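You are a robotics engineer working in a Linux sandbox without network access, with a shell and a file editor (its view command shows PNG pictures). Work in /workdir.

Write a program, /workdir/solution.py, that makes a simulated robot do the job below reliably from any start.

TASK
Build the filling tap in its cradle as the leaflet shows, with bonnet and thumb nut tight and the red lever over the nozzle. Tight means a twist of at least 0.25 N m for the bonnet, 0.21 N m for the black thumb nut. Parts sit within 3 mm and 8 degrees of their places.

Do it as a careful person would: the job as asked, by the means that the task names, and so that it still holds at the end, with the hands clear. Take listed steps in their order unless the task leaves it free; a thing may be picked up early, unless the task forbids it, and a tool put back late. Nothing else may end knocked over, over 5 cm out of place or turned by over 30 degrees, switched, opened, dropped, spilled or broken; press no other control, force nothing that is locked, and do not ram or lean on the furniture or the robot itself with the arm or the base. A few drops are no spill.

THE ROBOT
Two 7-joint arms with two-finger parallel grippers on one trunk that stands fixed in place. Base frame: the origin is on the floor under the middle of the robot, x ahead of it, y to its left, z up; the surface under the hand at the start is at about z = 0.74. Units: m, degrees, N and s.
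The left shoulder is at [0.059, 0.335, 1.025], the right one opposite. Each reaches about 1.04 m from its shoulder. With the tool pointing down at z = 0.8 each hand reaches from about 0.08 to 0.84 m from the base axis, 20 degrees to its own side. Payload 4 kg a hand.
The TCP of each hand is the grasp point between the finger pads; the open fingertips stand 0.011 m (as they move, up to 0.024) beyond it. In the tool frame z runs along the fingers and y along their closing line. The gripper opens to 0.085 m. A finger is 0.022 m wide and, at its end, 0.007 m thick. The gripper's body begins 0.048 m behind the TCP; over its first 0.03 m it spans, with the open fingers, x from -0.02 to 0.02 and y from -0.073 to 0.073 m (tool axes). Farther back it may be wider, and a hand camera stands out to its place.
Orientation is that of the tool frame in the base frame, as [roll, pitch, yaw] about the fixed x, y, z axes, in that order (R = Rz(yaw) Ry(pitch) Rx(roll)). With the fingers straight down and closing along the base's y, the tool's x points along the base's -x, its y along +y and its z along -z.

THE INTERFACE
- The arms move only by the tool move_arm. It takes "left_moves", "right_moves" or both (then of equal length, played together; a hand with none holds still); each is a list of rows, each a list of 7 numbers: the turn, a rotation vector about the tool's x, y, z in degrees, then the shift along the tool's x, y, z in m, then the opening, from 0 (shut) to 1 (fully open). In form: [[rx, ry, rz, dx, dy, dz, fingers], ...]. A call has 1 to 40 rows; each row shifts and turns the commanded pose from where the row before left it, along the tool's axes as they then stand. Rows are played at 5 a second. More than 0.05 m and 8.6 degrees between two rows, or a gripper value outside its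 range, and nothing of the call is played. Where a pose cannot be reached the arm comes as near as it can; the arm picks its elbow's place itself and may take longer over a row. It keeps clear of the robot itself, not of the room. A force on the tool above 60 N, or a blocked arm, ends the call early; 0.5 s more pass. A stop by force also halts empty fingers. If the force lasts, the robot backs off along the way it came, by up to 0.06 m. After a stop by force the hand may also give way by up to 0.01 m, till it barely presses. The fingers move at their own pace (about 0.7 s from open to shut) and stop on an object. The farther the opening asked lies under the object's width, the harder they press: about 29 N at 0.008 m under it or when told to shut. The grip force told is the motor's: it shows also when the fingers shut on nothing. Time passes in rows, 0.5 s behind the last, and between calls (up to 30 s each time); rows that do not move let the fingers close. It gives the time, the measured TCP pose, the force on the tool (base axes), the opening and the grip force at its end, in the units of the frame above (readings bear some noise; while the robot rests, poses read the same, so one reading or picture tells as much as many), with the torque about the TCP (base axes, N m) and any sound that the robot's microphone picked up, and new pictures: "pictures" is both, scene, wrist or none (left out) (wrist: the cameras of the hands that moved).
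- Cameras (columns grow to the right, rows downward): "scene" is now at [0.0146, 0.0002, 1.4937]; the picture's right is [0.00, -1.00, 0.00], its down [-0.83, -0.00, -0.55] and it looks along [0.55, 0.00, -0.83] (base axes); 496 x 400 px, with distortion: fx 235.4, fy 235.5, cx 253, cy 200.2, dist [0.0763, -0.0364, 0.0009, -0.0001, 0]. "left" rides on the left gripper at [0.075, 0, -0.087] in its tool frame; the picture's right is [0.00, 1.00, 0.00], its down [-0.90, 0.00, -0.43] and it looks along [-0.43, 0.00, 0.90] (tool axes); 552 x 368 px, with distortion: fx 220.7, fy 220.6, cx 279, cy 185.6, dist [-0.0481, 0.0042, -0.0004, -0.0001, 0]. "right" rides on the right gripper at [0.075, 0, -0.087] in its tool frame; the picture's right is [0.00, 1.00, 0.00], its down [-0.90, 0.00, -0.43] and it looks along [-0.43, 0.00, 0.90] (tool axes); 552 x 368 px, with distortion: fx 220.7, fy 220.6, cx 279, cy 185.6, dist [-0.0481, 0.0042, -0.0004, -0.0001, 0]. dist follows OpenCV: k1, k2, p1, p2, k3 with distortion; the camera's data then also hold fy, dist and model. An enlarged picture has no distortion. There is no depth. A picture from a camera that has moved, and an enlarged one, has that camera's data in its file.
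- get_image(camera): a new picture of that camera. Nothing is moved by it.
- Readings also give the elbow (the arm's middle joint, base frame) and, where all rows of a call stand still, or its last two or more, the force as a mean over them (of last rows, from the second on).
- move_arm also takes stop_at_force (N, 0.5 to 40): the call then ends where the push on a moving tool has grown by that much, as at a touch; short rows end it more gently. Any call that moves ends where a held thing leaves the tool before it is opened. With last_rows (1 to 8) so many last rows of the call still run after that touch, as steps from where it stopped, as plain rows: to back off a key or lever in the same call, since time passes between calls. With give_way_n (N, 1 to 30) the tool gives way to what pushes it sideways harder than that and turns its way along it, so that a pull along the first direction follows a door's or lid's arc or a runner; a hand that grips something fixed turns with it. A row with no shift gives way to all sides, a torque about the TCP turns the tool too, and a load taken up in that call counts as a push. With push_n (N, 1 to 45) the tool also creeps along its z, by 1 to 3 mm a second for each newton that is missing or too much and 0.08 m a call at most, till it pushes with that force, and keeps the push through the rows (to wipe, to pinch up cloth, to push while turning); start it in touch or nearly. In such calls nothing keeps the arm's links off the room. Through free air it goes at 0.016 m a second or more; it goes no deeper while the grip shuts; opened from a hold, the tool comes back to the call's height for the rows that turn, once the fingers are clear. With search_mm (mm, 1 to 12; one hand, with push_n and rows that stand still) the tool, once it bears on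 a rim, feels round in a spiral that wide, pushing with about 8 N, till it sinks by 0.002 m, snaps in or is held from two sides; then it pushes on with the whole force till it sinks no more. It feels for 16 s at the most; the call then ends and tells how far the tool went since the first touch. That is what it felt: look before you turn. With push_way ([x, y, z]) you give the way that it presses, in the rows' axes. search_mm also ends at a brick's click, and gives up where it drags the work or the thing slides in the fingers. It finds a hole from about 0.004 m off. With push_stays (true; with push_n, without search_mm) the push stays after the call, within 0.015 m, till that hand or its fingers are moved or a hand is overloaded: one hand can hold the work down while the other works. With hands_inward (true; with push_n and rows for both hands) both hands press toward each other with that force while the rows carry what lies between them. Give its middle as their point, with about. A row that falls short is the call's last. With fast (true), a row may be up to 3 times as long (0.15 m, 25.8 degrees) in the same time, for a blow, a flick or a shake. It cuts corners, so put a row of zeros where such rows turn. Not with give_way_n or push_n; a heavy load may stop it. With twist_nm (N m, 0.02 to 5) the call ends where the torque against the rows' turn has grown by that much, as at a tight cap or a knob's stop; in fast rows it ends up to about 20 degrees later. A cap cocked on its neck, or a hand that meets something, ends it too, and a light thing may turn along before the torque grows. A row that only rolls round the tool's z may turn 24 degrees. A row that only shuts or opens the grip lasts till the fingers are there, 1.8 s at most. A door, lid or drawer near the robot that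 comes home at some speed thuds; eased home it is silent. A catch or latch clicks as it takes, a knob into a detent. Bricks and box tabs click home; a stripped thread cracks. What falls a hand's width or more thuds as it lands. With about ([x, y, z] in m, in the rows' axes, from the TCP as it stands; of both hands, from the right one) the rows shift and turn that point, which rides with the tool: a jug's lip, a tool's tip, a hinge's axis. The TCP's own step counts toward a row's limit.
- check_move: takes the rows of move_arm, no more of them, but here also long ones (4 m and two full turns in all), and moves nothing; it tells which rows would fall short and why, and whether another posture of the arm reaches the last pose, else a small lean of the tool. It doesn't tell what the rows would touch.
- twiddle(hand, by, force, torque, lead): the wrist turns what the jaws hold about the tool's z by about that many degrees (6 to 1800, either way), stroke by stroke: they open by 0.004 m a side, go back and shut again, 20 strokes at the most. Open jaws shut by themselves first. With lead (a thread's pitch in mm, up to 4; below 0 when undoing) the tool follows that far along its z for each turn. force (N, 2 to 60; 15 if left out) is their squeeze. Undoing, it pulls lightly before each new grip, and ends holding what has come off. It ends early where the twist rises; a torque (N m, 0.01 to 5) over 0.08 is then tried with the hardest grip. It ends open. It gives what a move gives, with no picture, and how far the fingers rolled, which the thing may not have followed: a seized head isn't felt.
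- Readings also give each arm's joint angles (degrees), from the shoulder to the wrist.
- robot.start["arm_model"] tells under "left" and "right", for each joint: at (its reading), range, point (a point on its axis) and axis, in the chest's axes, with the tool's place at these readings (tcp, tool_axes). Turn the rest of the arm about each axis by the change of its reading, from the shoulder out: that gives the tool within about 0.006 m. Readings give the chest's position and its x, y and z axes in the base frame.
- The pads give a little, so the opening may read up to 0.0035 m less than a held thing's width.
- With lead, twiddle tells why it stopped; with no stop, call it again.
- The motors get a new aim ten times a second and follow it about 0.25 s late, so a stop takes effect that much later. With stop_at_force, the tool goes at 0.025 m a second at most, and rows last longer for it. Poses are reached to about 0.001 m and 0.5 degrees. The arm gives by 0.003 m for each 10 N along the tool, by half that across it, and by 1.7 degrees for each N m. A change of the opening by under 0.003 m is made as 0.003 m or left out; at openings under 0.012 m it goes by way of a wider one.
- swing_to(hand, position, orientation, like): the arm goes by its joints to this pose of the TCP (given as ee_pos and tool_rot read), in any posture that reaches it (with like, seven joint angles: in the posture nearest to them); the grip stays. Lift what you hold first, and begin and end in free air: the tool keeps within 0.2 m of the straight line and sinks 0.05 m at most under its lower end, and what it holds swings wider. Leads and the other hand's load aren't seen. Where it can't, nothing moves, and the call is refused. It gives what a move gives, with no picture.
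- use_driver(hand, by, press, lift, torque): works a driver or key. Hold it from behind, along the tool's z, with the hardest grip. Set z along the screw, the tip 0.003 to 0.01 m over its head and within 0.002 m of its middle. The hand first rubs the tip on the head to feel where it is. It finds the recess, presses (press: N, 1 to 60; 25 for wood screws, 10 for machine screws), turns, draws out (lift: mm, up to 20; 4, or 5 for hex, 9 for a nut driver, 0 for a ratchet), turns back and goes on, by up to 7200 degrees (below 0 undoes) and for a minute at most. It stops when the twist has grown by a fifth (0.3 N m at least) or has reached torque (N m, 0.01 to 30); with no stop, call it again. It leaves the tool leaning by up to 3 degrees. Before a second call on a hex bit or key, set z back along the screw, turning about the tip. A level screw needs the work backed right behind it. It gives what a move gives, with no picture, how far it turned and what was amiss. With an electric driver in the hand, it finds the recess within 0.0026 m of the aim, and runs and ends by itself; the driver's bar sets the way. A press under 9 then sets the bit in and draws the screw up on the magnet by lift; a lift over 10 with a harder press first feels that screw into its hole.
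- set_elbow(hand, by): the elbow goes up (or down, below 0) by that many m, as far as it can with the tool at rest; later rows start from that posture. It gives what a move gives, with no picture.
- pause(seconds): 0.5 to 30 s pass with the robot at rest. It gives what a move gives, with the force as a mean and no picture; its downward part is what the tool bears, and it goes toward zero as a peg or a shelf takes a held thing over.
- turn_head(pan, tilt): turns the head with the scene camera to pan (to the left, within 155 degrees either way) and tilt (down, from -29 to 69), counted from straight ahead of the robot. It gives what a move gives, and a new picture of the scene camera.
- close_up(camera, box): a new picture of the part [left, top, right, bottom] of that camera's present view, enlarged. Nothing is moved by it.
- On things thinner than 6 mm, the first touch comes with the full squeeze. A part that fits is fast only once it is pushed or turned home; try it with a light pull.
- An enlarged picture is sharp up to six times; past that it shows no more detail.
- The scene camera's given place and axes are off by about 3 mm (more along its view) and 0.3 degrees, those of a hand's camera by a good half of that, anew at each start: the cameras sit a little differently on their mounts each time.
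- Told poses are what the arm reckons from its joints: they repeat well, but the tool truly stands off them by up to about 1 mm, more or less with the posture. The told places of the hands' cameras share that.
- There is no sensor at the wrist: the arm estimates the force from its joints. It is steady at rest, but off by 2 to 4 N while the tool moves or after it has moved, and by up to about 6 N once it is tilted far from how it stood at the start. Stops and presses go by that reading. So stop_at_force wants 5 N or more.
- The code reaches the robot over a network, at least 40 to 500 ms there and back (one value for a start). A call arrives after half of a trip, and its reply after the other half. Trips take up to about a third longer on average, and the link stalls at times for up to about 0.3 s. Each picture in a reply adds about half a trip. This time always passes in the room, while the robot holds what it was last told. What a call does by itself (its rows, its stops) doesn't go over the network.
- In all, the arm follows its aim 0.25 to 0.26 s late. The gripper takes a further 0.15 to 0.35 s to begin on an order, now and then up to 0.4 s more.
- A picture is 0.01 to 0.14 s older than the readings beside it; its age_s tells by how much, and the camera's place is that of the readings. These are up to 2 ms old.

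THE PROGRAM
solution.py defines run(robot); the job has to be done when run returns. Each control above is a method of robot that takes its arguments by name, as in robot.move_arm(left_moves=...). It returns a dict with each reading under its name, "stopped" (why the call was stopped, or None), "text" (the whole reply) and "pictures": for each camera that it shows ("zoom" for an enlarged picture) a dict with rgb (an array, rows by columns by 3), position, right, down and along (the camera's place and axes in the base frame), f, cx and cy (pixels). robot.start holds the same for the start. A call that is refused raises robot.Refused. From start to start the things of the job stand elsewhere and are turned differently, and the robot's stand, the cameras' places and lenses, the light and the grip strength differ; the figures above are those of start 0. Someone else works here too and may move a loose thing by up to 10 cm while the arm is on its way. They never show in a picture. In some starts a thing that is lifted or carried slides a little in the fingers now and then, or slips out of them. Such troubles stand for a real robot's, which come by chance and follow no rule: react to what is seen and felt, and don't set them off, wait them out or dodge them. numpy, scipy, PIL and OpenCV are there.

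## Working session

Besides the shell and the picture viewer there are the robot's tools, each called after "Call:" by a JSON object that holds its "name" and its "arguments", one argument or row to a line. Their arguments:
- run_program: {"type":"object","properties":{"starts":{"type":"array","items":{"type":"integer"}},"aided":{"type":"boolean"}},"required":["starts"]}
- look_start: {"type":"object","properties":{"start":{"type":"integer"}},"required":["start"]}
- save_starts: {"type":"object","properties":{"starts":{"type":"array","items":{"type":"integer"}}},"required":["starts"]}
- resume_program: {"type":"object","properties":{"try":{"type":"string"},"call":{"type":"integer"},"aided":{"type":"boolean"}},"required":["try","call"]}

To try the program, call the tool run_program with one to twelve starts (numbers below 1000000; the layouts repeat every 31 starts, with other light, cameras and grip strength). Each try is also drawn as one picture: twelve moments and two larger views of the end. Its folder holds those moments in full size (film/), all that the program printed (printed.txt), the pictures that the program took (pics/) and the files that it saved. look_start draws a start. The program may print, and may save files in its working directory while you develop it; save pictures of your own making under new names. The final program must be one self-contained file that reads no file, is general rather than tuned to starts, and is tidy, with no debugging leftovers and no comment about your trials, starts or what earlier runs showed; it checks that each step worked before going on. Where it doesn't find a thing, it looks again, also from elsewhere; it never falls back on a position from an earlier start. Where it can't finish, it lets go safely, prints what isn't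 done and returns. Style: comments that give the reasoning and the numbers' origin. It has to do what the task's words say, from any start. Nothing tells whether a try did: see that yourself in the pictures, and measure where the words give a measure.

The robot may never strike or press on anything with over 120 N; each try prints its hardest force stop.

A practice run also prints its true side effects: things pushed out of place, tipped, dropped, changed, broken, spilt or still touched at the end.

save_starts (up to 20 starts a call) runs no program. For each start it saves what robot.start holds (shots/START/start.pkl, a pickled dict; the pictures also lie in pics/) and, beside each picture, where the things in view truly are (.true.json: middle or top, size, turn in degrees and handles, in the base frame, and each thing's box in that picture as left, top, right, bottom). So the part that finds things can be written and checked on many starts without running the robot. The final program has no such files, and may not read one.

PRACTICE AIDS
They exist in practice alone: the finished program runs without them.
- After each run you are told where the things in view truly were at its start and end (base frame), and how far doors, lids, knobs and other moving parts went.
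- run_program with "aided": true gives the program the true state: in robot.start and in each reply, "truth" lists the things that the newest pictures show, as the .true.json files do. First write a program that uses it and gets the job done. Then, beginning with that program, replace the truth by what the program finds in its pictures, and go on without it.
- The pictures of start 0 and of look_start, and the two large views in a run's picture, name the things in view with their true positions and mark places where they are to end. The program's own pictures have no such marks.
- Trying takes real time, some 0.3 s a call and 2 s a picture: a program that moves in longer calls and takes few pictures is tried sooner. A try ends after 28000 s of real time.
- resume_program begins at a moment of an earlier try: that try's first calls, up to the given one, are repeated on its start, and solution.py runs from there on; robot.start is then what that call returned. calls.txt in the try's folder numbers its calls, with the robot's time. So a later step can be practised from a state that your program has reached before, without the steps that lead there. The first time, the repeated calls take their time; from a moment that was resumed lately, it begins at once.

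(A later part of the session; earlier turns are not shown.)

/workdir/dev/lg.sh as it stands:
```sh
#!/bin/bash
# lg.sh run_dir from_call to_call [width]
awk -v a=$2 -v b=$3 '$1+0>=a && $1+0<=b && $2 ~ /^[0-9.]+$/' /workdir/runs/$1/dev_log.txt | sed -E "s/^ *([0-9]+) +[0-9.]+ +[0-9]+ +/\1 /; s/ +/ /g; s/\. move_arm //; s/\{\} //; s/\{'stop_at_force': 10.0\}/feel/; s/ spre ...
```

```bash
cd /workdir && dev/lg.sh 030_start38 151 199 190
```

```text
151 fit#66 bonnet 0.23 [0.24 0.08 51.3 -0.81 -0.85 2.]
151 fit#67 bonnet 0.56 [0.28 -0.15 56.26 0.07 0.02 0.09]
151 < look_at_tap [0.32 -0.01 56.26 -0.05 0.02 0.09]
151 TRUE ball stem [0.5 1. 55.] yaw 1.0 tilt 0 z [5. 106.] cast -90.0
151 TRUE bonnet gasket [0.5 1. 48.] yaw 4.0 tilt 0 z [46. 50.] cast -90.0
151 TRUE red lever [158.5 -100. 12.] yaw 0.0 tilt 0 z [8. 16.] cast -90.0
151 TRUE bonnet [0.5 0. 68.] yaw 120.0 tilt 0 z [56. 81.] cast -90.0
151 > screw [bonnet]
152 r 21 tcp [1.21 -0.73 147.15] h -150.0 lean 1.5 gap 56.4 F [1. 0.7 0.] Mz 0.01 
153 r 13 feel tcp [0.41 -0.53 90.15] h -150.1 lean 0.2 gap 56.4 F [2.7 0.1 1.9] Mz 0.01 
154 r 2 tcp [0.11 -0.03 89.65] h -150.1 lean 0.3 gap 43.9 F [4.3 2. 1.8] Mz -0.03 
155 r 38 {'push_n': 6, 'twist_nm': 0.33} tcp [-0.19 0.07 88.85] h 30.4 lean 0.2 gap 43.9 F [3. 2.4 7.1] Mz 0.09 
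156 r 2 tcp [-0.19 0.07 88.85] h 30.3 lean 0.2 gap 56.4 F [1.6 0.2 3.1] Mz 0.05 
157 r 24 tcp [0.61 0.07 84.95] h -149.7 lean 0.4 gap 56.4 F [1.6 0.4 0.7] Mz 0.02 
158 r 2 tcp [0.52 0.37 85.05] h -149.7 lean 0.4 gap 43.9 F [1.1 0.3 1.4] Mz 0.02 
159 r 38 {'push_n': 6, 'twist_nm': 0.33} tcp [-0.09 -0.33 84.05] h 30.6 lean 0.2 gap 43.9 F [4.2 0.3 5.6] Mz 0.10 
160 r 2 tcp [-0.29 -0.13 84.05] h 30.5 lean 0.3 gap 56.4 F [2.4 -1.5 0.3] Mz 0.08 
161 r 24 tcp [0.61 0.17 83.95] h -149.2 lean 0.4 gap 56.4 F [1.7 -0.1 -0.8] Mz -0.01 
162 r 2 tcp [0.41 0.17 84.35] h -149.5 lean 0.4 gap 43.9 F [1.9 0.2 2.4] Mz 0.02 
163 r 38 {'push_n': 6, 'twist_nm': 0.33} tcp [0.41 0.07 83.25] h 30.8 lean 0.3 gap 43.9 F [3.7 3.2 6.8] Mz 0.05 
164 r 2 tcp [0.31 0.07 83.25] h 30.8 lean 0.3 gap 56.4 F [1.4 1.1 1.2] Mz 0.05 
165 r 24 tcp [0.41 0.07 85.15] h -149.1 lean 0.3 gap 56.4 F [1.8 3.2 0.5] Mz 0.02 
166 r 2 tcp [0.31 0.07 85.95] h -149.1 lean 0.3 gap 49.9 F [1.7 2.3 -0.3] Mz 0.00 
167 r 2 tcp [0.31 0.07 85.95] h -149.1 lean 0.3 gap 58.5 F [1.7 2.6 -0.2] Mz 0.01 
167 TROUBLE screw the fingers closed to 50 mm, not to 44 mm
167 TROUBLE fit_part the fingers closed to 50 mm, not to 44 mm
167 > fit_part [bonnet]
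167 > settle [bonnet]
167 > look_at_tap [bonnet]
168 r 6 tcp [1.31 -0.43 147.85] h -149.1 lean 1.6 gap 58.5 F [2.2 0.6 1.3] Mz 0.01 
169 r 2 tcp [13.14 6.43 147.45] h -149.1 lean 2.1 gap 58.5 F [2.9 0.2 0.6] Mz 0.07 
171 r 14 tcp [5.27 -14.05 147.25] h 110.9 lean 0.1 gap 58.5 F [2.6 -0.1 -0.6] Mz -0.02 
172 fit#68 bonnet 0.33 [0.86 0.4 51.3 21.26 0.64 0.93]
172 fit#69 bonnet 0.63 [0.64 -0.09 53.72 21.48 0.15 0.06]
172 < look_at_tap [0.68 0.05 53.72 21.36 0.15 0.06]
172 TRUE ball stem [-0.5 1. 55.] yaw 1.0 tilt 0 z [5. 106.] cast -90.0
172 TRUE bonnet gasket [-0.5 1. 48.] yaw 3.0 tilt 0 z [46. 50.] cast -90.0
172 TRUE red lever [157.5 -100. 12.] yaw 0.0 tilt 0 z [8. 16.] cast -90.0
172 TRUE bonnet [0.5 0. 66.] yaw 22.0 tilt 0 z [53. 78.] cast -90.0
172 > screw [bonnet]
173 r 17 tcp [1.81 -0.44 147.05] h -128.6 lean 1.3 gap 55.6 F [2.1 1.7 1.4] Mz -0.08 
174 r 13 feel tcp [0.81 -0.03 89.25] h -128.7 lean 0.3 gap 55.6 F [2.6 1.1 0.6] Mz 0.09 
175 r 2 tcp [0.42 0.37 89.45] h -128.7 lean 0.3 gap 43.9 F [-1.1 0.4 1.] Mz 0.07 
176 r 38 {'push_n': 6, 'twist_nm': 0.33} tcp [0.01 0.17 88.45] h 51.7 lean 0.3 gap 43.9 F [3.7 2.8 5.2] Mz -0.03 
177 r 2 tcp [0.01 0.07 88.55] h 51.7 lean 0.3 gap 56.4 F [2.5 0.4 0.8] Mz -0.09 
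178 r 24 tcp [0.82 0.47 86.25] h -128.5 lean 0.4 gap 56.4 F [0.6 -1.1 0.1] Mz -0.03 
179 r 2 tcp [0.72 0.57 86.45] h -128.6 lean 0.4 gap 43.9 F [4.8 0.3 -0.2] Mz 0.02 
180 r 38 {'push_n': 6, 'twist_nm': 0.33} tcp [0.31 -0.33 85.55] h 51.8 lean 0.1 gap 43.9 F [3.8 0.3 6.4] Mz -0.13 
181 r 2 tcp [0.11 -0.23 85.45] h 51.8 lean 0.1 gap 56.4 F [1.5 -0.4 0.4] Mz -0.19 
182 r 24 tcp [0.62 0.47 86.75] h -128.2 lean 0.3 gap 56.4 F [0.7 -0.7 0.2] Mz 0.03 
183 r 2 tcp [0.72 0.47 85.65] h -128.2 lean 0.3 gap 43.9 F [0.3 -0.2 1.1] Mz 0.06 
184 r 38 {'push_n': 6, 'twist_nm': 0.33} tcp [0.31 -0.13 84.65] h 52.2 lean 0.2 gap 43.9 F [2.7 1. 6.2] Mz 0.05 
185 r 2 tcp [0.21 -0.03 84.75] h 52.2 lean 0.3 gap 56.4 F [1.6 0.1 1.7] Mz 0.02 
186 r 24 tcp [0.41 -0.03 84.35] h -127.9 lean 0.5 gap 56.4 F [1.6 2.3 -0.4] Mz -0.10 
187 r 2 tcp [0.41 0.07 84.65] h -127.9 lean 0.5 gap 43.9 F [1.6 2.2 -0.3] Mz -0.09 
188 r 38 {'push_n': 6, 'twist_nm': 0.33} tcp [0.42 0.67 83.75] h 142.0 lean 0.7 gap 43.9 F [3.7 1.4 0.4] Mz -0.07 STOP row 20 the torque grew by the amount asked; the commanded pose is now t
189 r 2 tcp [0.42 0.67 83.85] h 142.0 lean 0.7 gap 56.4 F [2.9 -0.1 -0.2] Mz -0.02 
190 r 9 tcp [1.01 0.07 88.85] h -158.1 lean 0.0 gap 56.4 F [2.9 -1.7 0.7] Mz 0.08 
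191 r 2 tcp [1.12 0.47 89.25] h -158.1 lean 0.1 gap 43.9 F [2.5 -0.7 -0.2] Mz 0.06 
192 r 5 tcp [1.02 0.57 89.25] h -160.3 lean 0.2 gap 44.5 F [7.6 0. -1.5] Mz 1.40 
193 r 2 tcp [1.22 0.47 88.95] h -163.0 lean 0.1 gap 56.4 F [3.4 0.7 -0.5] Mz 0.05 
193 > look_at_tap [bonnet]
194 r 5 tcp [1.01 0.17 147.35] h -163.0 lean 1.6 gap 56.4 F [0.9 1.6 1.6] Mz -0.14 
195 r 2 tcp [13.73 3.22 147.15] h -163.0 lean 1.6 gap 60.3 F [1.5 0.9 -0.3] Mz -0.05 
197 r 14 tcp [1.66 -15.33 147.85] h 97.0 lean 0.1 gap 60.3 F [1.7 -1. 0.4] Mz -0.02 
198 fit#70 bonnet 0.63 [0.98 0.22 50.16 -9.46 0.06 0.13]
198 fit#71 bonnet 0.63 [0.97 0.21 50.19 -9.45 0.09 0.13]
198 < look_at_tap [1.02 0.36 50.16 -9.58 0.06 0.13]
198 TRUE ball stem [0.5 0. 55.] yaw 8.0 tilt 0 z [5. 106.] cast -90.0
198 TRUE bonnet gasket [0.5 1. 48.] yaw 3.0 tilt 0 z [46. 50.] cast -90.0
198 TRUE red lever [157.5 -99. 12.] yaw 0.0 tilt 0 z [8. 16.] cast -90.0
198 TRUE bonnet [0.5 0. 62.] yaw 111.0 tilt 0 z [50. 75.] cast -90.0
198 > fit_part [yellow packing]
198 > fetch [yellow packing]
198 < plan [left, [[-245.05 58.76 28.59 150. -10. 180.], [-0.65 -1.2 101.89 60.12 -10. 180.]], 0.15]
199 r 15 tcp [383.05 -372.24 283.15] h 75.1 lean 0.1 gap 60.3 F [2.2 1.8 0.7] Mz -0.04 
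199 > inspect [yellow packing, left, [-245.05 58.76 28.59 150. -10. 180.]]
```

```bash
cd /workdir && awk '$1>=152 && $1<=193 && /move_arm/' runs/030_start38/dev_log.txt | sed -E 's/ +/ /g; s/\. move_arm//; s/ F \[[^]]*\]//' | cut -c1-200
```

```text
 152 349.4 611  r 21 {} tcp [ 1.21 -0.73 147.15] h -150.0 lean 1.5 gap 56.4 Mz 0.01 J [ 22 70 -23 15 22 94 93] 
 153 352.8 613  r 13 {'stop_at_force': 10.0} tcp [ 0.41 -0.53 90.15] h -150.1 lean 0.2 gap 56.4 Mz 0.01 J [ 21 73 -23 19 22 89 92] 
 154 354.9 617  r 2 {} tcp [ 0.11 -0.03 89.65] h -150.1 lean 0.3 gap 43.9 Mz -0.03 J [ 21 73 -23 20 22 89 92] 
 155 365.5 650  r 38 {'push_n': 6, 'twist_nm': 0.33} tcp [-0.19 0.07 88.85] h 30.4 lean 0.2 gap 43.9 Mz 0.09 J [ 24 72 -4 18 4 89 -84] 
 156 367.4 654  r 2 {} tcp [-0.19 0.07 88.85] h 30.3 lean 0.2 gap 56.4 Mz 0.05 J [ 24 73 -4 18 4 89 -84] 
 157 372.9 658  r 24 {} tcp [ 0.61 0.07 84.95] h -149.7 lean 0.4 gap 56.4 Mz 0.02 J [ 21 72 -20 21 19 87 92] 
 158 375.0 663  r 2 {} tcp [ 0.52 0.37 85.05] h -149.7 lean 0.4 gap 43.9 Mz 0.02 J [ 21 72 -20 21 19 87 92] 
 159 384.0 692  r 38 {'push_n': 6, 'twist_nm': 0.33} tcp [-0.09 -0.33 84.05] h 30.6 lean 0.2 gap 43.9 Mz 0.10 J [ 24 72 1 21 0 87 -84] 
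 160 386.2 696  r 2 {} tcp [-0.29 -0.13 84.05] h 30.5 lean 0.3 gap 56.4 Mz 0.08 J [ 24 72 1 20 0 88 -84] 
 161 391.7 708  r 24 {} tcp [ 0.61 0.17 83.95] h -149.2 lean 0.4 gap 56.4 Mz -0.01 J [ 22 73 -16 20 15 88 94] 
 162 393.6 713  r 2 {} tcp [ 0.41 0.17 84.35] h -149.5 lean 0.4 gap 43.9 Mz 0.02 J [ 22 72 -16 20 15 88 93] 
 163 401.8 740  r 38 {'push_n': 6, 'twist_nm': 0.33} tcp [ 0.41 0.07 83.25] h 30.8 lean 0.3 gap 43.9 Mz 0.05 J [ 25 72 4 21 -3 87 -83] 
 164 404.1 744  r 2 {} tcp [ 0.31 0.07 83.25] h 30.8 lean 0.3 gap 56.4 Mz 0.05 J [ 25 72 4 21 -3 87 -83] 
 165 409.5 752  r 24 {} tcp [ 0.41 0.07 85.15] h -149.1 lean 0.3 gap 56.4 Mz 0.02 J [ 22 73 -14 20 13 88 94] 
 166 411.4 759  r 2 {} tcp [ 0.31 0.07 85.95] h -149.1 lean 0.3 gap 49.9 Mz 0.00 J [ 22 73 -14 20 13 88 94] 
 167 412.8 762  r 2 {} tcp [ 0.31 0.07 85.95] h -149.1 lean 0.3 gap 58.5 Mz 0.01 J [ 22 73 -14 20 13 88 94] 
 168 414.6 763  r 6 {} tcp [ 1.31 -0.43 147.85] h -149.1 lean 1.6 gap 58.5 Mz 0.01 J [ 22 69 -14 16 13 94 95] 
 169 415.6 764  r 2 {} tcp [ 13.14 6.43 147.45] h -149.1 lean 2.1 gap 58.5 Mz 0.07 J [ 21 69 -14 17 13 93 96] 
 171 419.2 767  r 14 {} tcp [ 5.27 -14.05 147.25] h 110.9 lean 0.1 gap 58.5 Mz -0.02 J [24 66 -4 21 4 92 -4] 
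 173 424.8 772  r 17 {} tcp [ 1.81 -0.44 147.05] h -128.6 lean 1.3 gap 55.6 Mz -0.08 J [ 23 70 -14 15 13 94 115] 
 174 428.0 775  r 13 {'stop_at_force': 10.0} tcp [ 0.81 -0.03 89.25] h -128.7 lean 0.3 gap 55.6 Mz 0.09 J [ 22 72 -14 21 13 88 114] 
 175 430.1 780  r 2 {} tcp [ 0.42 0.37 89.45] h -128.7 lean 0.3 gap 43.9 Mz 0.07 J [ 22 72 -14 20 13 88 115] 
 176 438.4 812  r 38 {'push_n': 6, 'twist_nm': 0.33} tcp [ 0.01 0.17 88.45] h 51.7 lean 0.3 gap 43.9 Mz -0.03 J [ 25 72 4 19 -4 89 -62] 
 177 440.4 817  r 2 {} tcp [ 0.01 0.07 88.55] h 51.7 lean 0.3 gap 56.4 Mz -0.09 J [ 25 72 4 19 -4 89 -62] 
 178 445.8 820  r 24 {} tcp [ 0.82 0.47 86.25] h -128.5 lean 0.4 gap 56.4 Mz -0.03 J [ 22 72 -13 20 12 88 115] 
 179 447.7 826  r 2 {} tcp [ 0.72 0.57 86.45] h -128.6 lean 0.4 gap 43.9 Mz 0.02 J [ 22 72 -13 20 12 88 115] 
 180 455.9 859  r 38 {'push_n': 6, 'twist_nm': 0.33} tcp [ 0.31 -0.33 85.55] h 51.8 lean 0.1 gap 43.9 Mz -0.13 J [ 25 72 6 21 -6 88 -61] 
 181 458.2 865  r 2 {} tcp [ 0.11 -0.23 85.45] h 51.8 lean 0.1 gap 56.4 Mz -0.19 J [ 25 72 6 20 -6 88 -61] 
 182 463.6 869  r 24 {} tcp [ 0.62 0.47 86.75] h -128.2 lean 0.3 gap 56.4 Mz 0.03 J [ 22 72 -12 20 11 88 116] 
 183 465.5 873  r 2 {} tcp [ 0.72 0.47 85.65] h -128.2 lean 0.3 gap 43.9 Mz 0.06 J [ 22 72 -12 20 11 88 116] 
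 184 473.7 902  r 38 {'push_n': 6, 'twist_nm': 0.33} tcp [ 0.31 -0.13 84.65] h 52.2 lean 0.2 gap 43.9 Mz 0.05 J [ 25 72 7 20 -6 88 -61] 
 185 475.5 906  r 2 {} tcp [ 0.21 -0.03 84.75] h 52.2 lean 0.3 gap 56.4 Mz 0.02 J [ 25 72 7 20 -6 88 -61] 
 186 481.0 909  r 24 {} tcp [ 0.41 -0.03 84.35] h -127.9 lean 0.5 gap 56.4 Mz -0.10 J [ 22 72 -12 20 11 88 116] 
 187 482.6 913  r 2 {} tcp [ 0.41 0.07 84.65] h -127.9 lean 0.5 gap 43.9 Mz -0.09 J [ 22 72 -12 20 11 88 116] 
 188 488.4 942  r 38 {'push_n': 6, 'twist_nm': 0.33} tcp [ 0.42 0.67 83.75] h 142.0 lean 0.7 gap 43.9 Mz -0.07 J [24 71 -3 22 2 86 28] STOP row 20 (right hand): the torque grew by the amount asked; th
 189 489.8 946  r 2 {} tcp [ 0.42 0.67 83.85] h 142.0 lean 0.7 gap 56.4 Mz -0.02 J [24 71 -3 22 2 86 28] 
 190 492.2 948  r 9 {} tcp [ 1.01 0.07 88.85] h -158.1 lean 0.0 gap 56.4 Mz 0.08 J [23 72 -9 20 8 88 86] 
 191 494.4 954  r 2 {} tcp [ 1.12 0.47 89.25] h -158.1 lean 0.1 gap 43.9 Mz 0.06 J [23 72 -8 20 8 88 86] 
 192 495.9 960  r 5 {} tcp [ 1.02 0.57 89.25] h -160.3 lean 0.2 gap 44.5 Mz 1.40 J [23 72 -8 20 8 88 84] 
 193 497.4 963  r 2 {} tcp [ 1.22 0.47 88.95] h -163.0 lean 0.1 gap 56.4 Mz 0.05 J [23 72 -8 20 8 88 82] 
```

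```bash
cd /workdir
awk '$1>=312 && $1<=482 && /move_arm/' runs/030_start38/dev_log.txt | sed -E 's/ +/ /g; s/\. move_arm//; s/ J \[[^]]*\]//; s/^ ([0-9]+) [0-9.]+ [0-9]+/\1/; s/\{.push_n[^}]*\}/PUSH/; s/\{\} //; s/tcp \[ ?[-0-9.]+ +[-0-9.]+ +/z[/; s/ lean [0-9.]+//; s/\(right hand.*//; s/F \[ ?[-0-9.]+ +[-0-9.]+ +/F[/' | grep -v " r 2 .*gap 2[0-9]" | cut -c1-100 | head -130
```

```text
313  r 25 z[147.65] h -150.0 gap 42.1 F[0.6] Mz -0.09 
314  r 7 {'stop_at_force': 10.0} z[122.25] h -150.1 gap 42.1 F[0.1] Mz -0.12 
316  r 20 PUSH z[121.95] h 30.1 gap 28.9 F[5.8] Mz 0.00 
317  r 2 z[121.85] h 30.1 gap 41.6 F[-0.2] Mz -0.03 
318  r 24 z[117.35] h -150.0 gap 41.6 F[1.2] Mz -0.10 
320  r 20 PUSH z[117.65] h 151.8 gap 28.9 F[0.3] Mz 0.04 STOP row 8 
321  r 2 z[117.55] h 151.8 gap 41.6 F[0.6] Mz 0.07 
322  r 9 z[121.75] h -148.2 gap 41.6 F[-1.5] Mz -0.02 
324  r 7 z[121.95] h -158.2 gap 28.9 F[0.9] Mz -0.08 
325  r 2 z[121.95] h -158.2 gap 41.6 F[0.9] Mz -0.08 
326  r 2 z[122.45] h -158.2 gap 41.6 F[0.6] Mz -0.05 
328  r 7 z[122.95] h -168.0 gap 28.9 F[0.6] Mz 0.01 
329  r 2 z[122.15] h -168.0 gap 41.6 F[0.8] Mz 0.00 
330  r 2 z[122.35] h -168.0 gap 41.6 F[0. ] Mz 0.02 
332  r 7 z[122.55] h -178.3 gap 28.9 F[-0.2] Mz 0.00 
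333  r 2 z[122.55] h -178.3 gap 41.6 F[-0.8] Mz -0.02 
334  r 2 z[122.15] h -178.3 gap 41.6 F[0.4] Mz -0.11 
336  r 7 z[122.05] h 171.8 gap 28.9 F[-0.4] Mz -0.15 
337  r 2 z[122.05] h 171.8 gap 41.6 F[-0.5] Mz -0.18 
338  r 9 z[121.85] h -128.1 gap 41.6 F[-1.2] Mz -0.06 
340  r 7 z[121.95] h -138.1 gap 28.9 F[-1.6] Mz -0.13 
341  r 2 z[121.95] h -138.1 gap 41.6 F[-1.7] Mz -0.13 
342  r 2 z[121.95] h -138.1 gap 41.6 F[-1.3] Mz -0.15 
344  r 7 z[121.85] h -147.9 gap 28.9 F[-0.4] Mz -0.02 
345  r 2 z[121.85] h -148.4 gap 41.6 F[-0.7] Mz -0.05 
346  r 2 z[122.65] h -147.9 gap 41.6 F[-1.1] Mz -0.03 
348  r 20 PUSH z[122.25] h 32.3 gap 28.9 F[6.4] Mz -0.07 
349  r 2 z[122.35] h 32.3 gap 41.6 F[-1. ] Mz -0.10 
350  r 24 z[117.75] h -147.9 gap 41.6 F[-1.8] Mz -0.15 
352  r 20 PUSH z[117.55] h 152.6 gap 28.9 F[-0.1] Mz -0.08 STOP row 7 
353  r 2 z[117.55] h 152.6 gap 41.6 F[-0.2] Mz -0.07 
354  r 9 z[122.15] h -147.0 gap 41.6 F[-1. ] Mz -0.11 
356  r 7 z[122.25] h -157.2 gap 28.9 F[-0.1] Mz -0.22 
357  r 2 z[122.25] h -157.2 gap 41.6 F[-0.1] Mz -0.24 
358  r 2 z[122.15] h -157.2 gap 41.6 F[0.6] Mz -0.23 
360  r 7 z[122.25] h -167.4 gap 28.9 F[-0.5] Mz -0.09 
361  r 2 z[122.15] h -167.3 gap 41.6 F[0.4] Mz -0.14 
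362  r 2 z[122.15] h -167.3 gap 41.6 F[0.7] Mz -0.14 
364  r 7 z[122.25] h -177.1 gap 28.9 F[0.3] Mz -0.16 
365  r 2 z[122.25] h -177.1 gap 41.6 F[0.4] Mz -0.16 
366  r 2 z[122.35] h -177.2 gap 41.6 F[0.1] Mz -0.20 
368  r 7 z[122.75] h 172.8 gap 28.9 F[0.6] Mz -0.13 
369  r 2 z[122.75] h 172.8 gap 41.6 F[0.5] Mz -0.14 
370  r 9 z[122.25] h -127.3 gap 41.6 F[-0.1] Mz -0.04 
372  r 7 z[122.25] h -137.0 gap 28.9 F[1.3] Mz -0.10 
373  r 2 z[122.25] h -137.5 gap 41.6 F[0.5] Mz -0.09 
374  r 2 z[122.45] h -137.0 gap 41.6 F[1.8] Mz -0.09 
376  r 7 z[122.45] h -147.0 gap 28.9 F[0.7] Mz -0.08 
377  r 2 z[122.55] h -147.0 gap 41.6 F[0.7] Mz -0.08 
378  r 2 z[122.65] h -147.0 gap 41.6 F[0.9] Mz -0.08 
380  r 20 PUSH z[122.15] h 33.3 gap 28.9 F[5.6] Mz 0.02 
381  r 2 z[122.25] h 33.3 gap 41.6 F[-0.9] Mz 0.00 
382  r 24 z[115.95] h -146.9 gap 41.6 F[2. ] Mz -0.03 
384  r 20 PUSH z[116.95] h 33.1 gap 29.1 F[4.2] Mz -0.12 
385  r 2 z[116.85] h 33.1 gap 42.1 F[-1.5] Mz -0.12 
386  r 24 z[115.25] h -146.8 gap 42.1 F[0.2] Mz 0.01 
388  r 20 PUSH z[115.85] h 69.1 gap 28.9 F[0.7] Mz -0.08 STOP row 17 
389  r 2 z[117.05] h 69.1 gap 41.6 F[-0.5] Mz -0.07 
390  r 17 z[123.25] h -171.0 gap 41.6 F[-1.2] Mz -0.06 
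392  r 7 z[123.35] h 179.2 gap 28.9 F[-1. ] Mz -0.09 
393  r 2 z[123.35] h 179.2 gap 41.6 F[-1.1] Mz -0.12 
394  r 2 z[122.45] h 179.2 gap 41.6 F[-1.3] Mz -0.15 
396  r 7 z[122.55] h 169.3 gap 28.9 F[-1.2] Mz -0.09 
397  r 2 z[122.55] h 168.8 gap 41.6 F[-1.8] Mz -0.13 
398  r 9 z[122.35] h -131.0 gap 41.6 F[-0.6] Mz -0.24 
400  r 7 z[122.35] h -140.7 gap 28.9 F[0.6] Mz -0.11 
401  r 2 z[122.35] h -140.7 gap 41.6 F[0.1] Mz -0.13 
402  r 2 z[122.35] h -140.7 gap 41.6 F[-0.7] Mz -0.09 
404  r 7 z[122.25] h -150.6 gap 28.9 F[0.1] Mz 0.02 
405  r 2 z[122.15] h -150.6 gap 41.6 F[0.1] Mz -0.02 
406  r 2 z[122.25] h -150.6 gap 41.6 F[-0.1] Mz -0.07 
408  r 7 z[122.15] h -160.7 gap 29.1 F[-1.3] Mz 0.05 
409  r 2 z[122.25] h -160.7 gap 41.6 F[-1.4] Mz 0.01 
410  r 2 z[122.25] h -160.7 gap 41.6 F[-1.4] Mz 0.02 
412  r 7 z[122.25] h -170.7 gap 29.1 F[0. ] Mz 0.07 
413  r 2 z[122.25] h -170.7 gap 42.1 F[-0.3] Mz 0.04 
414  r 2 z[122.25] h -170.7 gap 42.1 F[-0.1] Mz 0.06 
416  r 20 PUSH z[121.55] h 9.2 gap 29.1 F[6.4] Mz -0.06 
417  r 2 z[121.55] h 9.3 gap 42.1 F[0.3] Mz -0.05 
418  r 24 z[116.95] h -170.8 gap 42.1 F[1.7] Mz 0.07 
420  r 20 PUSH z[116.45] h 9.1 gap 29.1 F[5.6] Mz -0.04 
421  r 2 z[116.45] h 9.0 gap 41.6 F[-0.9] Mz -0.05 
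422  r 24 z[117.25] h -170.8 gap 41.6 F[-0.4] Mz -0.01 
424  r 20 PUSH z[117.25] h 9.5 gap 28.9 F[6.4] Mz -0.01 
425  r 2 z[117.15] h 9.5 gap 41.6 F[0.6] Mz -0.03 
426  r 24 z[115.55] h -170.5 gap 41.6 F[-1.2] Mz 0.02 
428  r 20 PUSH z[115.95] h 150.8 gap 29.1 F[2.5] Mz -0.14 STOP row 6 
429  r 2 z[115.95] h 150.8 gap 42.1 F[1.6] Mz -0.15 
430  r 9 z[122.25] h -149.4 gap 42.1 F[0.8] Mz 0.03 
432  r 7 z[122.35] h -159.4 gap 28.9 F[-0.9] Mz 0.05 
433  r 2 z[122.45] h -159.4 gap 42.1 F[-0.9] Mz 0.02 
434  r 2 z[122.35] h -159.4 gap 42.1 F[-1.3] Mz -0.05 
436  r 7 z[122.45] h -169.3 gap 29.1 F[-0.7] Mz 0.04 
437  r 2 z[122.45] h -169.3 gap 42.1 F[-0.8] Mz 0.00 
438  r 2 z[122.25] h -169.3 gap 42.1 F[1.1] Mz -0.01 
440  r 7 z[122.15] h -179.2 gap 29.1 F[1.4] Mz 0.01 
441  r 2 z[122.15] h -179.2 gap 42.1 F[1.3] Mz -0.03 
442  r 2 z[122.05] h -179.2 gap 42.1 F[1.4] Mz -0.08 
444  r 7 z[122.25] h 170.8 gap 29.1 F[1.3] Mz 0.05 
445  r 2 z[122.25] h 170.8 gap 42.1 F[0.9] Mz 0.02 
446  r 3 z[147.05] h 170.9 gap 42.1 F[0.6] Mz -0.01 
447  r 2 z[147.95] h 170.4 gap 60.1 F[-2.2] Mz 0.04 
449  r 14 z[147.45] h 70.9 gap 60.1 F[-0.5] Mz -0.08 
451  r 19 z[147.75] h -150.1 gap 42.1 F[0. ] Mz -0.07 
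452  r 7 {'stop_at_force': 10.0} z[122.05] h -150.1 gap 42.1 F[1.2] Mz -0.11 
454  r 20 PUSH z[121.25] h 30.2 gap 29.1 F[5.4] Mz 0.02 
455  r 2 z[121.25] h 30.2 gap 42.1 F[-0.6] Mz -0.01 
456  r 24 z[115.75] h -149.9 gap 42.1 F[0.2] Mz 0.01 
458  r 20 PUSH z[117.05] h 30.5 gap 28.9 F[4.9] Mz 0.15 
459  r 2 z[117.05] h 30.6 gap 41.6 F[-1. ] Mz -0.01 
460  r 24 z[117.75] h -150.0 gap 41.6 F[-1.3] Mz -0.03 
462  r 20 PUSH z[117.55] h -176.3 gap 29.1 F[-1.3] Mz -0.07 STOP row 4 
463  r 2 z[117.55] h -176.4 gap 42.1 F[-1.2] Mz -0.08 
464  r 2 z[122.25] h -175.9 gap 42.1 F[-1.4] Mz -0.06 
466  r 7 z[122.35] h 175.1 gap 29.1 F[-1.4] Mz 0.52 
467  r 2 z[122.35] h 175.3 gap 42.4 F[-0.8] Mz -0.02 
468  r 3 z[147.55] h 173.9 gap 42.4 F[-1.7] Mz -0.08 
469  r 2 z[146.55] h 175.4 gap 60.3 F[0.2] Mz -0.21 
471  r 14 z[147.45] h 75.4 gap 60.3 F[-1.8] Mz -0.17 
473  r 15 z[147.05] h -178.1 gap 32.0 F[-0.9] Mz 0.04 
474  r 9 {'stop_at_force': 10.0} z[110.95] h -178.2 gap 32.5 F[0. ] Mz -0.06 
475  r 2 z[111.05] h -178.2 gap 17.2 F[0.4] Mz -0.06 
476  r 2 z[111.05] h -178.2 gap 32.0 F[-0.1] Mz -0.06 
477  r 4 z[146.85] h -178.2 gap 32.0 F[0.5] Mz -0.04 
478  r 2 z[146.45] h -174.1 gap 60.1 F[-1.7] Mz -0.07 
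480  r 14 z[147.05] h 85.9 gap 60.1 F[0.2] Mz 0.04 
482  r 15 z[282.55] h 75.6 gap 60.1 F[-0.4] Mz -0.03 
```

```bash
cd /workdir && dev/lg.sh 030_start46 289 320 175 | cut -c1-175
```

```text
289 fit#111 red lever 0.40 [1.01 -0.08 84.42 3.26 1.95 1.99]
289 fit#112 red lever 0.58 [0.01 -0.52 84.25 1.42 7.54 0.38]
289 < look_at_tap [0.6 -0.87 84.25 1.85 7.54 0.38]
289 TRUE ball stem [1.5 -0.26 56.] yaw 2.0 tilt 1 z [5. 106.] cast -91.0
289 TRUE lever washer [43.24 -99.55 9.] yaw 1.0 tilt 0 z [8. 11.] cast -91.0
289 TRUE red lever [56.48 1.7 82.] yaw 2.0 tilt 8 z [69. 96.] cast -91.0
289 > fit_part [washer]
289 > fetch [washer]
289 < plan [right, [[40.02 -99.77 32.25 90. 0. 180.], [-0.59 0.35 120.95 119.57 0. 180.]], 0.04]
289 > inspect [washer, right, [40.02 -99.77 32.25 90. 0. 180.]]
290 r 12 tcp [56.13 -103.82 147.43] h 165.6 lean 0.1 gap 29.9 F [0.2 -1.4 0.6] Mz -0.12 
292 r 11 tcp [41.13 -114.95 147.53] h 90.3 lean 0.1 gap 29.9 F [0.2 -0.6 -0.6] Mz -0.02 
293 fit#113 washer 0.63 [40.24 -99.47 8. 0. 0. 0.]
293 fit#114 washer 0.63 [40.24 -99.47 8. 0. 0. 0.]
293 fit#115 washer 0.64 [40.26 -99.67 8.79 0.87 -4.44 -11.09]
294 fit#116 black thumb nut 0.62 [155.9 -11.84 0. 0. 0. 0.]
294 TRUE lever washer [43.24 -99.55 9.] yaw 1.0 tilt 0 z [8. 11.] cast -91.0
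294 < plan [right, [[40.24 -99.47 32.25 90. 0. 180.], [-0.59 0.35 120.95 119.57 0. 180.]], 0.04]
295 r 2 tcp [42. -99.94 146.43] h 90.3 lean 0.2 gap 29.9 F [0.5 -1.7 0.1] Mz -0.10 
296 r 24 feel tcp [41.89 -99.14 32.03] h 90.3 lean 0.2 gap 29.9 F [0.4 -0.6 0.4] Mz 0.00 
297 r 2 tcp [41.79 -99.14 31.93] h 90.3 lean 0.1 gap 22.1 F [0.3 -0.4 0.3] Mz 0.01 
297 > insert [right]
297 > bring [right]
297 < plan [right, [[-0.75 0.64 133.93 119.57 0. 180.], [-0.75 0.64 120.63 119.57 0. 180.]], 0.00]
298 r 9 tcp [41.5 -99.34 147.13] h 90.3 lean 0.1 gap 22.1 F [0.1 -1.1 -1.1] Mz -0.11 
299 r 5 tcp [12.24 -21.69 147.03] h 120.1 lean 0.4 gap 22.1 F [-0.2 -0.7 -0.9] Mz 0.06 
299 > check_hold [right]
300 fit#117 washer 0.53 [12.22 -22.1 122.43 29.65 -0.4 -0.]
300 fit#118 washer 0.56 [12.99 -23.37 120.2 27.74 -0.93 -5.07]
300 held [-0.95 0.14 24.6 90. 0. 180.]
300 TRUE lever washer [12.87 -21.07 125.] yaw 31.0 tilt 1 z [123. 126.] cast -91.0
301 fit#119 CASTING 0.75 [-0.21 0.33 0. -0.34 0. 0.]
301 < plan [right, [[-0.8 1.08 134.6 119.66 0. 180.], [-0.8 1.08 121.3 119.66 0. 180.]], 0.00]
302 r 2 tcp [-0.45 0.6 147.43] h 120.0 lean 0.2 gap 22.1 F [1. -1. -0.1] Mz -0.03 
303 r 4 feel tcp [-0.45 0.4 134.53] h 120.0 lean 0.3 gap 22.1 F [0.4 -1.5 -1.8] Mz -0.03 
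303 < bring [-0.8 1.08 121.3 119.66 0. 180.]
304 r 4 feel tcp [-0.86 1.2 130.03] h 119.9 lean 0.3 gap 22.1 F [0. -0.1 -0.9] Mz -0.04 STOP row 4 F changed by as much as was asked; the commanded pose now l 
305 r 3 feel tcp [-1.36 1.6 130.03] h 119.9 lean 0.7 gap 22.1 F [-0.6 -0.9 -0.4] Mz -0.07 STOP row 3 F changed by as much as was asked; the commanded pose now l 
306 r 12 {'push_n': 10} tcp [-2.28 3.49 128.53] h 119.9 lean 0.9 gap 22.1 F [-0.1 -1.8 9.9] Mz 0.00 
307 r 3 feel tcp [-1.89 4.69 126.43] h 120.4 lean 0.5 gap 22.1 F [-1.9 -1.3 15.5] Mz -0.11 
308 r 2 tcp [-1.88 3.79 126.23] h 120.4 lean 0.3 gap 22.1 F [-0.1 -0.3 9.8] Mz -0.11 
309 r 12 {'push_n': 10} tcp [-1.88 3.99 126.23] h 120.1 lean 0.4 gap 22.1 F [0.8 -1.4 9.5] Mz -0.12 
310 r 2 feel tcp [-2.38 4.39 126.13] h 120.1 lean 0.2 gap 22.1 F [0.8 0. 14.9] Mz -0.01 
311 r 2 tcp [-1.88 3.89 126.13] h 120.1 lean 0.1 gap 22.1 F [0.7 -0.4 9.4] Mz 0.00 
312 r 3 {'push_n': 10, 'search_mm': 3} tcp [-10.41 7.62 117.63] h 120.1 lean 1.0 gap 22.1 F [-0.2 -1.4 -0.9] Mz 0.05 STOP row 3 it sank and bears again, or is held from two si
313 r 2 feel tcp [-10.71 7.42 120.23] h 120.1 lean 0.1 gap 22.1 F [0.5 -0.4 -1.5] Mz -0.08 
314 r 2 tcp [-10.51 7.42 121.43] h 120.1 lean 0.1 gap 26.9 F [0.4 -0.4 -1.3] Mz -0.05 
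314 > settle [washer]
314 > look_at_tap [washer]
315 r 3 tcp [-10.77 7.16 147.33] h 120.0 lean 0.1 gap 26.9 F [0.4 -0.2 -0.5] Mz -0.14 
316 r 2 tcp [7.27 -13.42 146.83] h 119.5 lean 0.1 gap 59.6 F [0.3 0.2 -0.5] Mz -0.01 
318 r 14 tcp [-13.9 -4.36 146.93] h 19.2 lean 0.1 gap 59.6 F [0.3 -0.6 -0.2] Mz -0.14 
319 fit#120 washer 0.20 [0.31 -0.23 91.7 -0.4 1.94 -1.9]
319 fit#121 washer 0.51 [0.82 0.29 83.17 -0.34 2.23 0.05]
319 < look_at_tap [1.03 -0.03 83.17 0. 2.23 0.05]
319 TRUE ball stem [1.5 0. 56.] yaw 5.0 tilt 1 z [5. 106.] cast -90.0
319 TRUE lever washer [-62.5 102. 1.] yaw 121.0 tilt 0 z [0. 3.] cast -90.0
319 > fit_part [black thumb nut]
319 > fetch [black thumb nut]
319 < plan [right, [[155.9 -11.84 26.37 150. 0. 180.], [-0.21 0.33 130.07 119.66 0. 180.]], 0.06]
319 > inspect [black thumb nut, right, [155.9 -11.84 26.37 150. 0. 180.]]
320 r 9 tcp [152.15 -25.83 147.13] h 75.5 lean 0.1 gap 37.5 F [-0.5 -0.6 0.2] Mz -0.08 
```

```bash
cd /workdir && grep -E "found|fit#.*(collar|gasket)" runs/030_start32/dev_log.txt | sed -E 's/ +/ /g; s/ spread.*//' | cut -c1-420 | head -24; for r in 46 39 38 37; do grep -E "found" runs/030_start$r/dev_log.txt | sed -E 's/ +/ /g' | cut -c1-400; done
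```

```text
 30 76.4 209 found 57s ring [-210 -94 16 0]; ring [-155 -94 16 1]; stem None; gasket [-191 76 8 0]; bonnet [ 10 115 0 39]; packing [-246 3 0 0]; collar [-248 -41 0 0]; lever [ 103 -100 8 -1]; washer [ 40 -99 8 0]; nut [169 101 0 0];
 34 76.4 297 found 62s stem None;
 36 141.8 333 found 9s stem None;
 38 153.4 355 found 12s stem None;
 41 172.5 385 found 16s stem None;
 44 195.7 413 found 13s stem None;
 46 211.6 442 found 19s stem [-306 -149 7 -87] FALLEN;
 51 236.6 460 fit#16 brown collar 0.78 [-246.99 -42.38 0. -0. 0. 0. ]
 72 273.7 512 fit#27 brown collar 0.70 [-247.11 -42.55 0. -0. 0. 0. ]
 93 312.3 565 fit#37 brown collar 0.68 [-247.29 -42.79 0. -0. 0. 0. ]
 110 361.1 625 fit#49 brown collar 0.63 [-247.48 -42.43 0. -0. 0. 0. ]
 132 407.9 687 fit#57 red gasket 0.78 [-190.46 73.56 8. -0. 0. 0. ]
 132 407.9 687 fit#58 red gasket 0.78 [-190.46 73.56 8. -0. 0. 0. ]
 132 407.9 688 fit#59 red gasket 0.78 [-190.48 73.6 8.24 0.01 1. 0.69]
 133 407.9 690 fit#61 brown collar 0.18 [-246.51 -40.32 0. -0. 0. 0. ]
 133 407.9 691 found 1s collar [-171 78 13 8] FALLEN;
 138 416.9 700 fit#65 red gasket 0.79 [-190.7 73.37 8. -0. 0. 0. ]
 138 416.9 700 fit#66 brown collar 0.29 [-175.93 70.59 12.75 2.45 90. 0. ]
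 155 454.9 744 fit#72 red gasket 0.39 [-191.32 73.44 8. -0. 0. 0. ]
 374 885.4 1247 found 0s packing [ -75 -126 0 0];
 30 73.6 223 found 57s ring [-209 -93 16 0]; ring [-154 -93 16 0]; stem [-254 -109 17 -164] FALLEN; gasket [-189 75 8 0]; bonnet [-14 95 0 27]; packing [-112 -42 0 0]; collar [-20 -99 0 0]; lever [103 -99 8 0]; washer [ 40 -98 8 0]; nut [155 -12 0 0];
 35 111.0 273 found 15s stem [-253 -113 20 123];
 44 147.8 306 found 1s ring [-210 -95 16 -2];
 30 71.1 217 found 59s ring [-155 -93 16 0]; ring [-209 -93 16 0]; stem [-103 -79 20 43]; gasket [-189 75 8 0]; bonnet [ 79 110 0 15]; packing [-181 -56 0 0]; collar [ 29 -142 0 0]; lever [102 -99 8 -1]; washer [ 39 -99 8 0]; nut [161 39 0 0];
 30 74.0 222 found 59s ring [-155 -93 16 1]; ring [-210 -93 16 1]; stem [-32 -94 20 72]; gasket [-190 76 8 0]; bonnet [176 22 0 46]; packing [-246 60 0 0]; collar [ -7 -147 0 0]; lever [ 103 -100 8 -1]; washer [ 40 -99 8 0]; nut [102 110 0 0];
 78 187.6 384 found 4s lever None;
 104 243.6 469 found 5s lever None;
 135 310.0 566 found 3s lever [ 103 -100 8 0];
 30 75.9 222 found 58s ring [-210 -93 16 0]; ring [-155 -93 16 0]; stem [-199 -15 20 19]; gasket [-189 75 8 0]; bonnet [94 98 0 44]; packing [ 104 -145 0 0]; collar [ 3 -64 0 0]; lever [ 102 -100 8 0]; washer [ 40 -99 8 0]; nut [200 80 0 0];
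```

```bash
cd /workdir && cat dev/lk.py dev/vt.py | head -80; ls dev; ls shots | wc -l; ls runs | tr '\n' ' '; du -sh runs; df -h . | tail -1
```

```text
exec(open('/workdir/dev/vt.py').read())
exec(open('/workdir/src/5_job.py').read())
class FakeArm:
    def __init__(s,d,parts): s.__dict__.update(d);s.load=None if d['load'] is None else parts[d['load']]
    screens=Arm.screens
def looks(run): return pickle.load(open('/workdir/runs/%s/looks.pkl'%run,'rb'))
def job_of(L):
    s=L['state'];j=Job.__new__(Job);j.parts=make_parts();j.site=s['site'];j.seats,j.stem,j.lever=j.parts[:2],j.parts[2],j.parts[7];j.casting=s.get('casting')
    for p,(w,b,*f) in zip(j.parts,s['parts']): p.where,p.built,p.stance=w,b,p.fallen if f and f[0] else p.upright
    j.arms=[FakeArm(d,j.parts) for d in s['arms']];j.active=dict(zip(('right','left') if 'casting' in s else ('left','right'),j.arms)).get(s['active']);j.scene_error=s['err']
    return j
def view_of(L,but=None,solids=True):
    j=job_of(L);pic=dict(L['pic'],rgb=cv2.imdecode(L['pic']['rgb'],1));a=j.active
    if pic['position'][2]>1.3: return j,View(pic,j.scene_error)
    return j,View(pic,getattr(a,'error',0)+a.pose[:3,:3]@a.camera_error,a.screens(a.pose)+(j.solids(but=None if but is None else j.parts[but]) if solids else []))
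def truth_of(L,name):
    for t in L['truth'] or []:
        if t['name']==name: return t
import sys,pickle,glob,time,re
from PIL import Image,ImageDraw
exec(''.join(open(f).read() for f in sorted(glob.glob('/workdir/src/[1-4]*.py'))))
np.set_printoptions(precision=2,suppress=True,linewidth=200)
def load(g='runs/*/gather.pkl'): return {f.split('/')[1][4:]:pickle.load(open(f,'rb')) for f in sorted(glob.glob(g))}
def view(d,err=None):
    if d['tool'] is None: return View(d['pic'],0 if err is None else err)
    f=union([block(*r) for r in hand_boxes(d['gap'])[:8]])
    return View(d['pic'],0 if err is None else d['tool'][:3,:3]@err,[placed(f,d['tool'])])
def draw(v,items,txt='',k=1):
    im=Image.fromarray(v.rgb.astype(np.uint8)).resize(tuple(v.size*k),Image.BICUBIC);D=ImageDraw.Draw(im)
    for sh,w in items:
        e=v.outline(sh,w)
        if not len(e): continue
        a=v.agreement(e,w[None],1.5)[0]
        for p,s in zip((v.pixels(carry(w,e[:,:3]))+.5)*k-.5,a): D.ellipse([p[0]-.6,p[1]-.6,p[0]+.6,p[1]+.6],fill=(0,255,255) if s>.3 else (255,0,255))
    D.text((3,3),txt,fill=(255,255,0));return im
def mont(ims,cols,f='/tmp/m.png'):
    w=max(i.width for i in ims);h=max(i.height for i in ims);m=Image.new('RGB',(w*cols,h*((len(ims)+cols-1)//cols)))
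    for k,i in enumerate(ims): m.paste(i,(w*(k%cols),h*(k//cols)))
    m.save(f)
def ortho(v,frame,xs,ys,res=.15,step=10):
    a=np.arange(xs[0],xs[1],res);b=np.arange(ys[1],ys[0],-res);X,Y=np.meshgrid(a,b)
    P=carry(frame,np.stack([X,Y,0*X],-1));im=Image.fromarray(np.clip(v.sample(v.rgb,v.pixels(P))*1.4,0,255).astype(np.uint8));D=ImageDraw.Draw(im,'RGBA')
    for x in np.arange(np.ceil(xs[0]/step)*step,xs[1],step): D.line([(x-xs[0])/res,0,(x-xs[0])/res,im.height],fill=(255,255,0,70));D.text(((x-xs[0])/res+2,2),'%d'%x,fill=(255,255,0))
    for y in np.arange(np.ceil(ys[0]/step)*step,ys[1],step): D.line([0,(ys[1]-y)/res,im.width,(ys[1]-y)/res],fill=(255,255,0,70));D.text((2,(ys[1]-y)/res),'%d'%y,fill=(255,255,0))
    return im
5_job_old.txt
cal.pkl
cal0.npy
cal9.npy
dims.py
e1.py
e10.py
e11.py
e12.py
e13.py
e14.py
e15.py
e16.py
e17.py
e18.py
e2.py
e3.py
e4.py
e5.py
e6.py
e7.py
e8.py
e9.py
gather.py
lg.sh
lk.py
m1.py
m2.py
m3.py
m4.py
m5.py
m6.py
m7.py
mkcal.py
mont.py
show.py
spy.py
sub.py
t_plan.py
t_scan.py
vis.py
vt.py
xlib.py
21
002_start0 003_start1 004_start0 005_start9 006_start0 007_start0 008_start0 009_start0 010_start0 011_start0 012_start0 013_start0 014_start0 015_start0 016_start0 017_start0 018_start0 019_start0 020_start0 021_start0 022_start32 022_start35 022_start37 022_start39 023_start31 023_start33 023_start34 023_start36 023_start38 023_start40 023_start41 023_start42 024_start31 024_start34 024_start38 025_start31 026_start31 027_start31 027_start33 027_start34 027_start37 027_start38 027_start40 029_start31 029_start49 030_start32 030_start37 030_start38 030_start39 030_start46 1.2G	runs
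/dev/vda        252G  2.7G   79G   4% /
```

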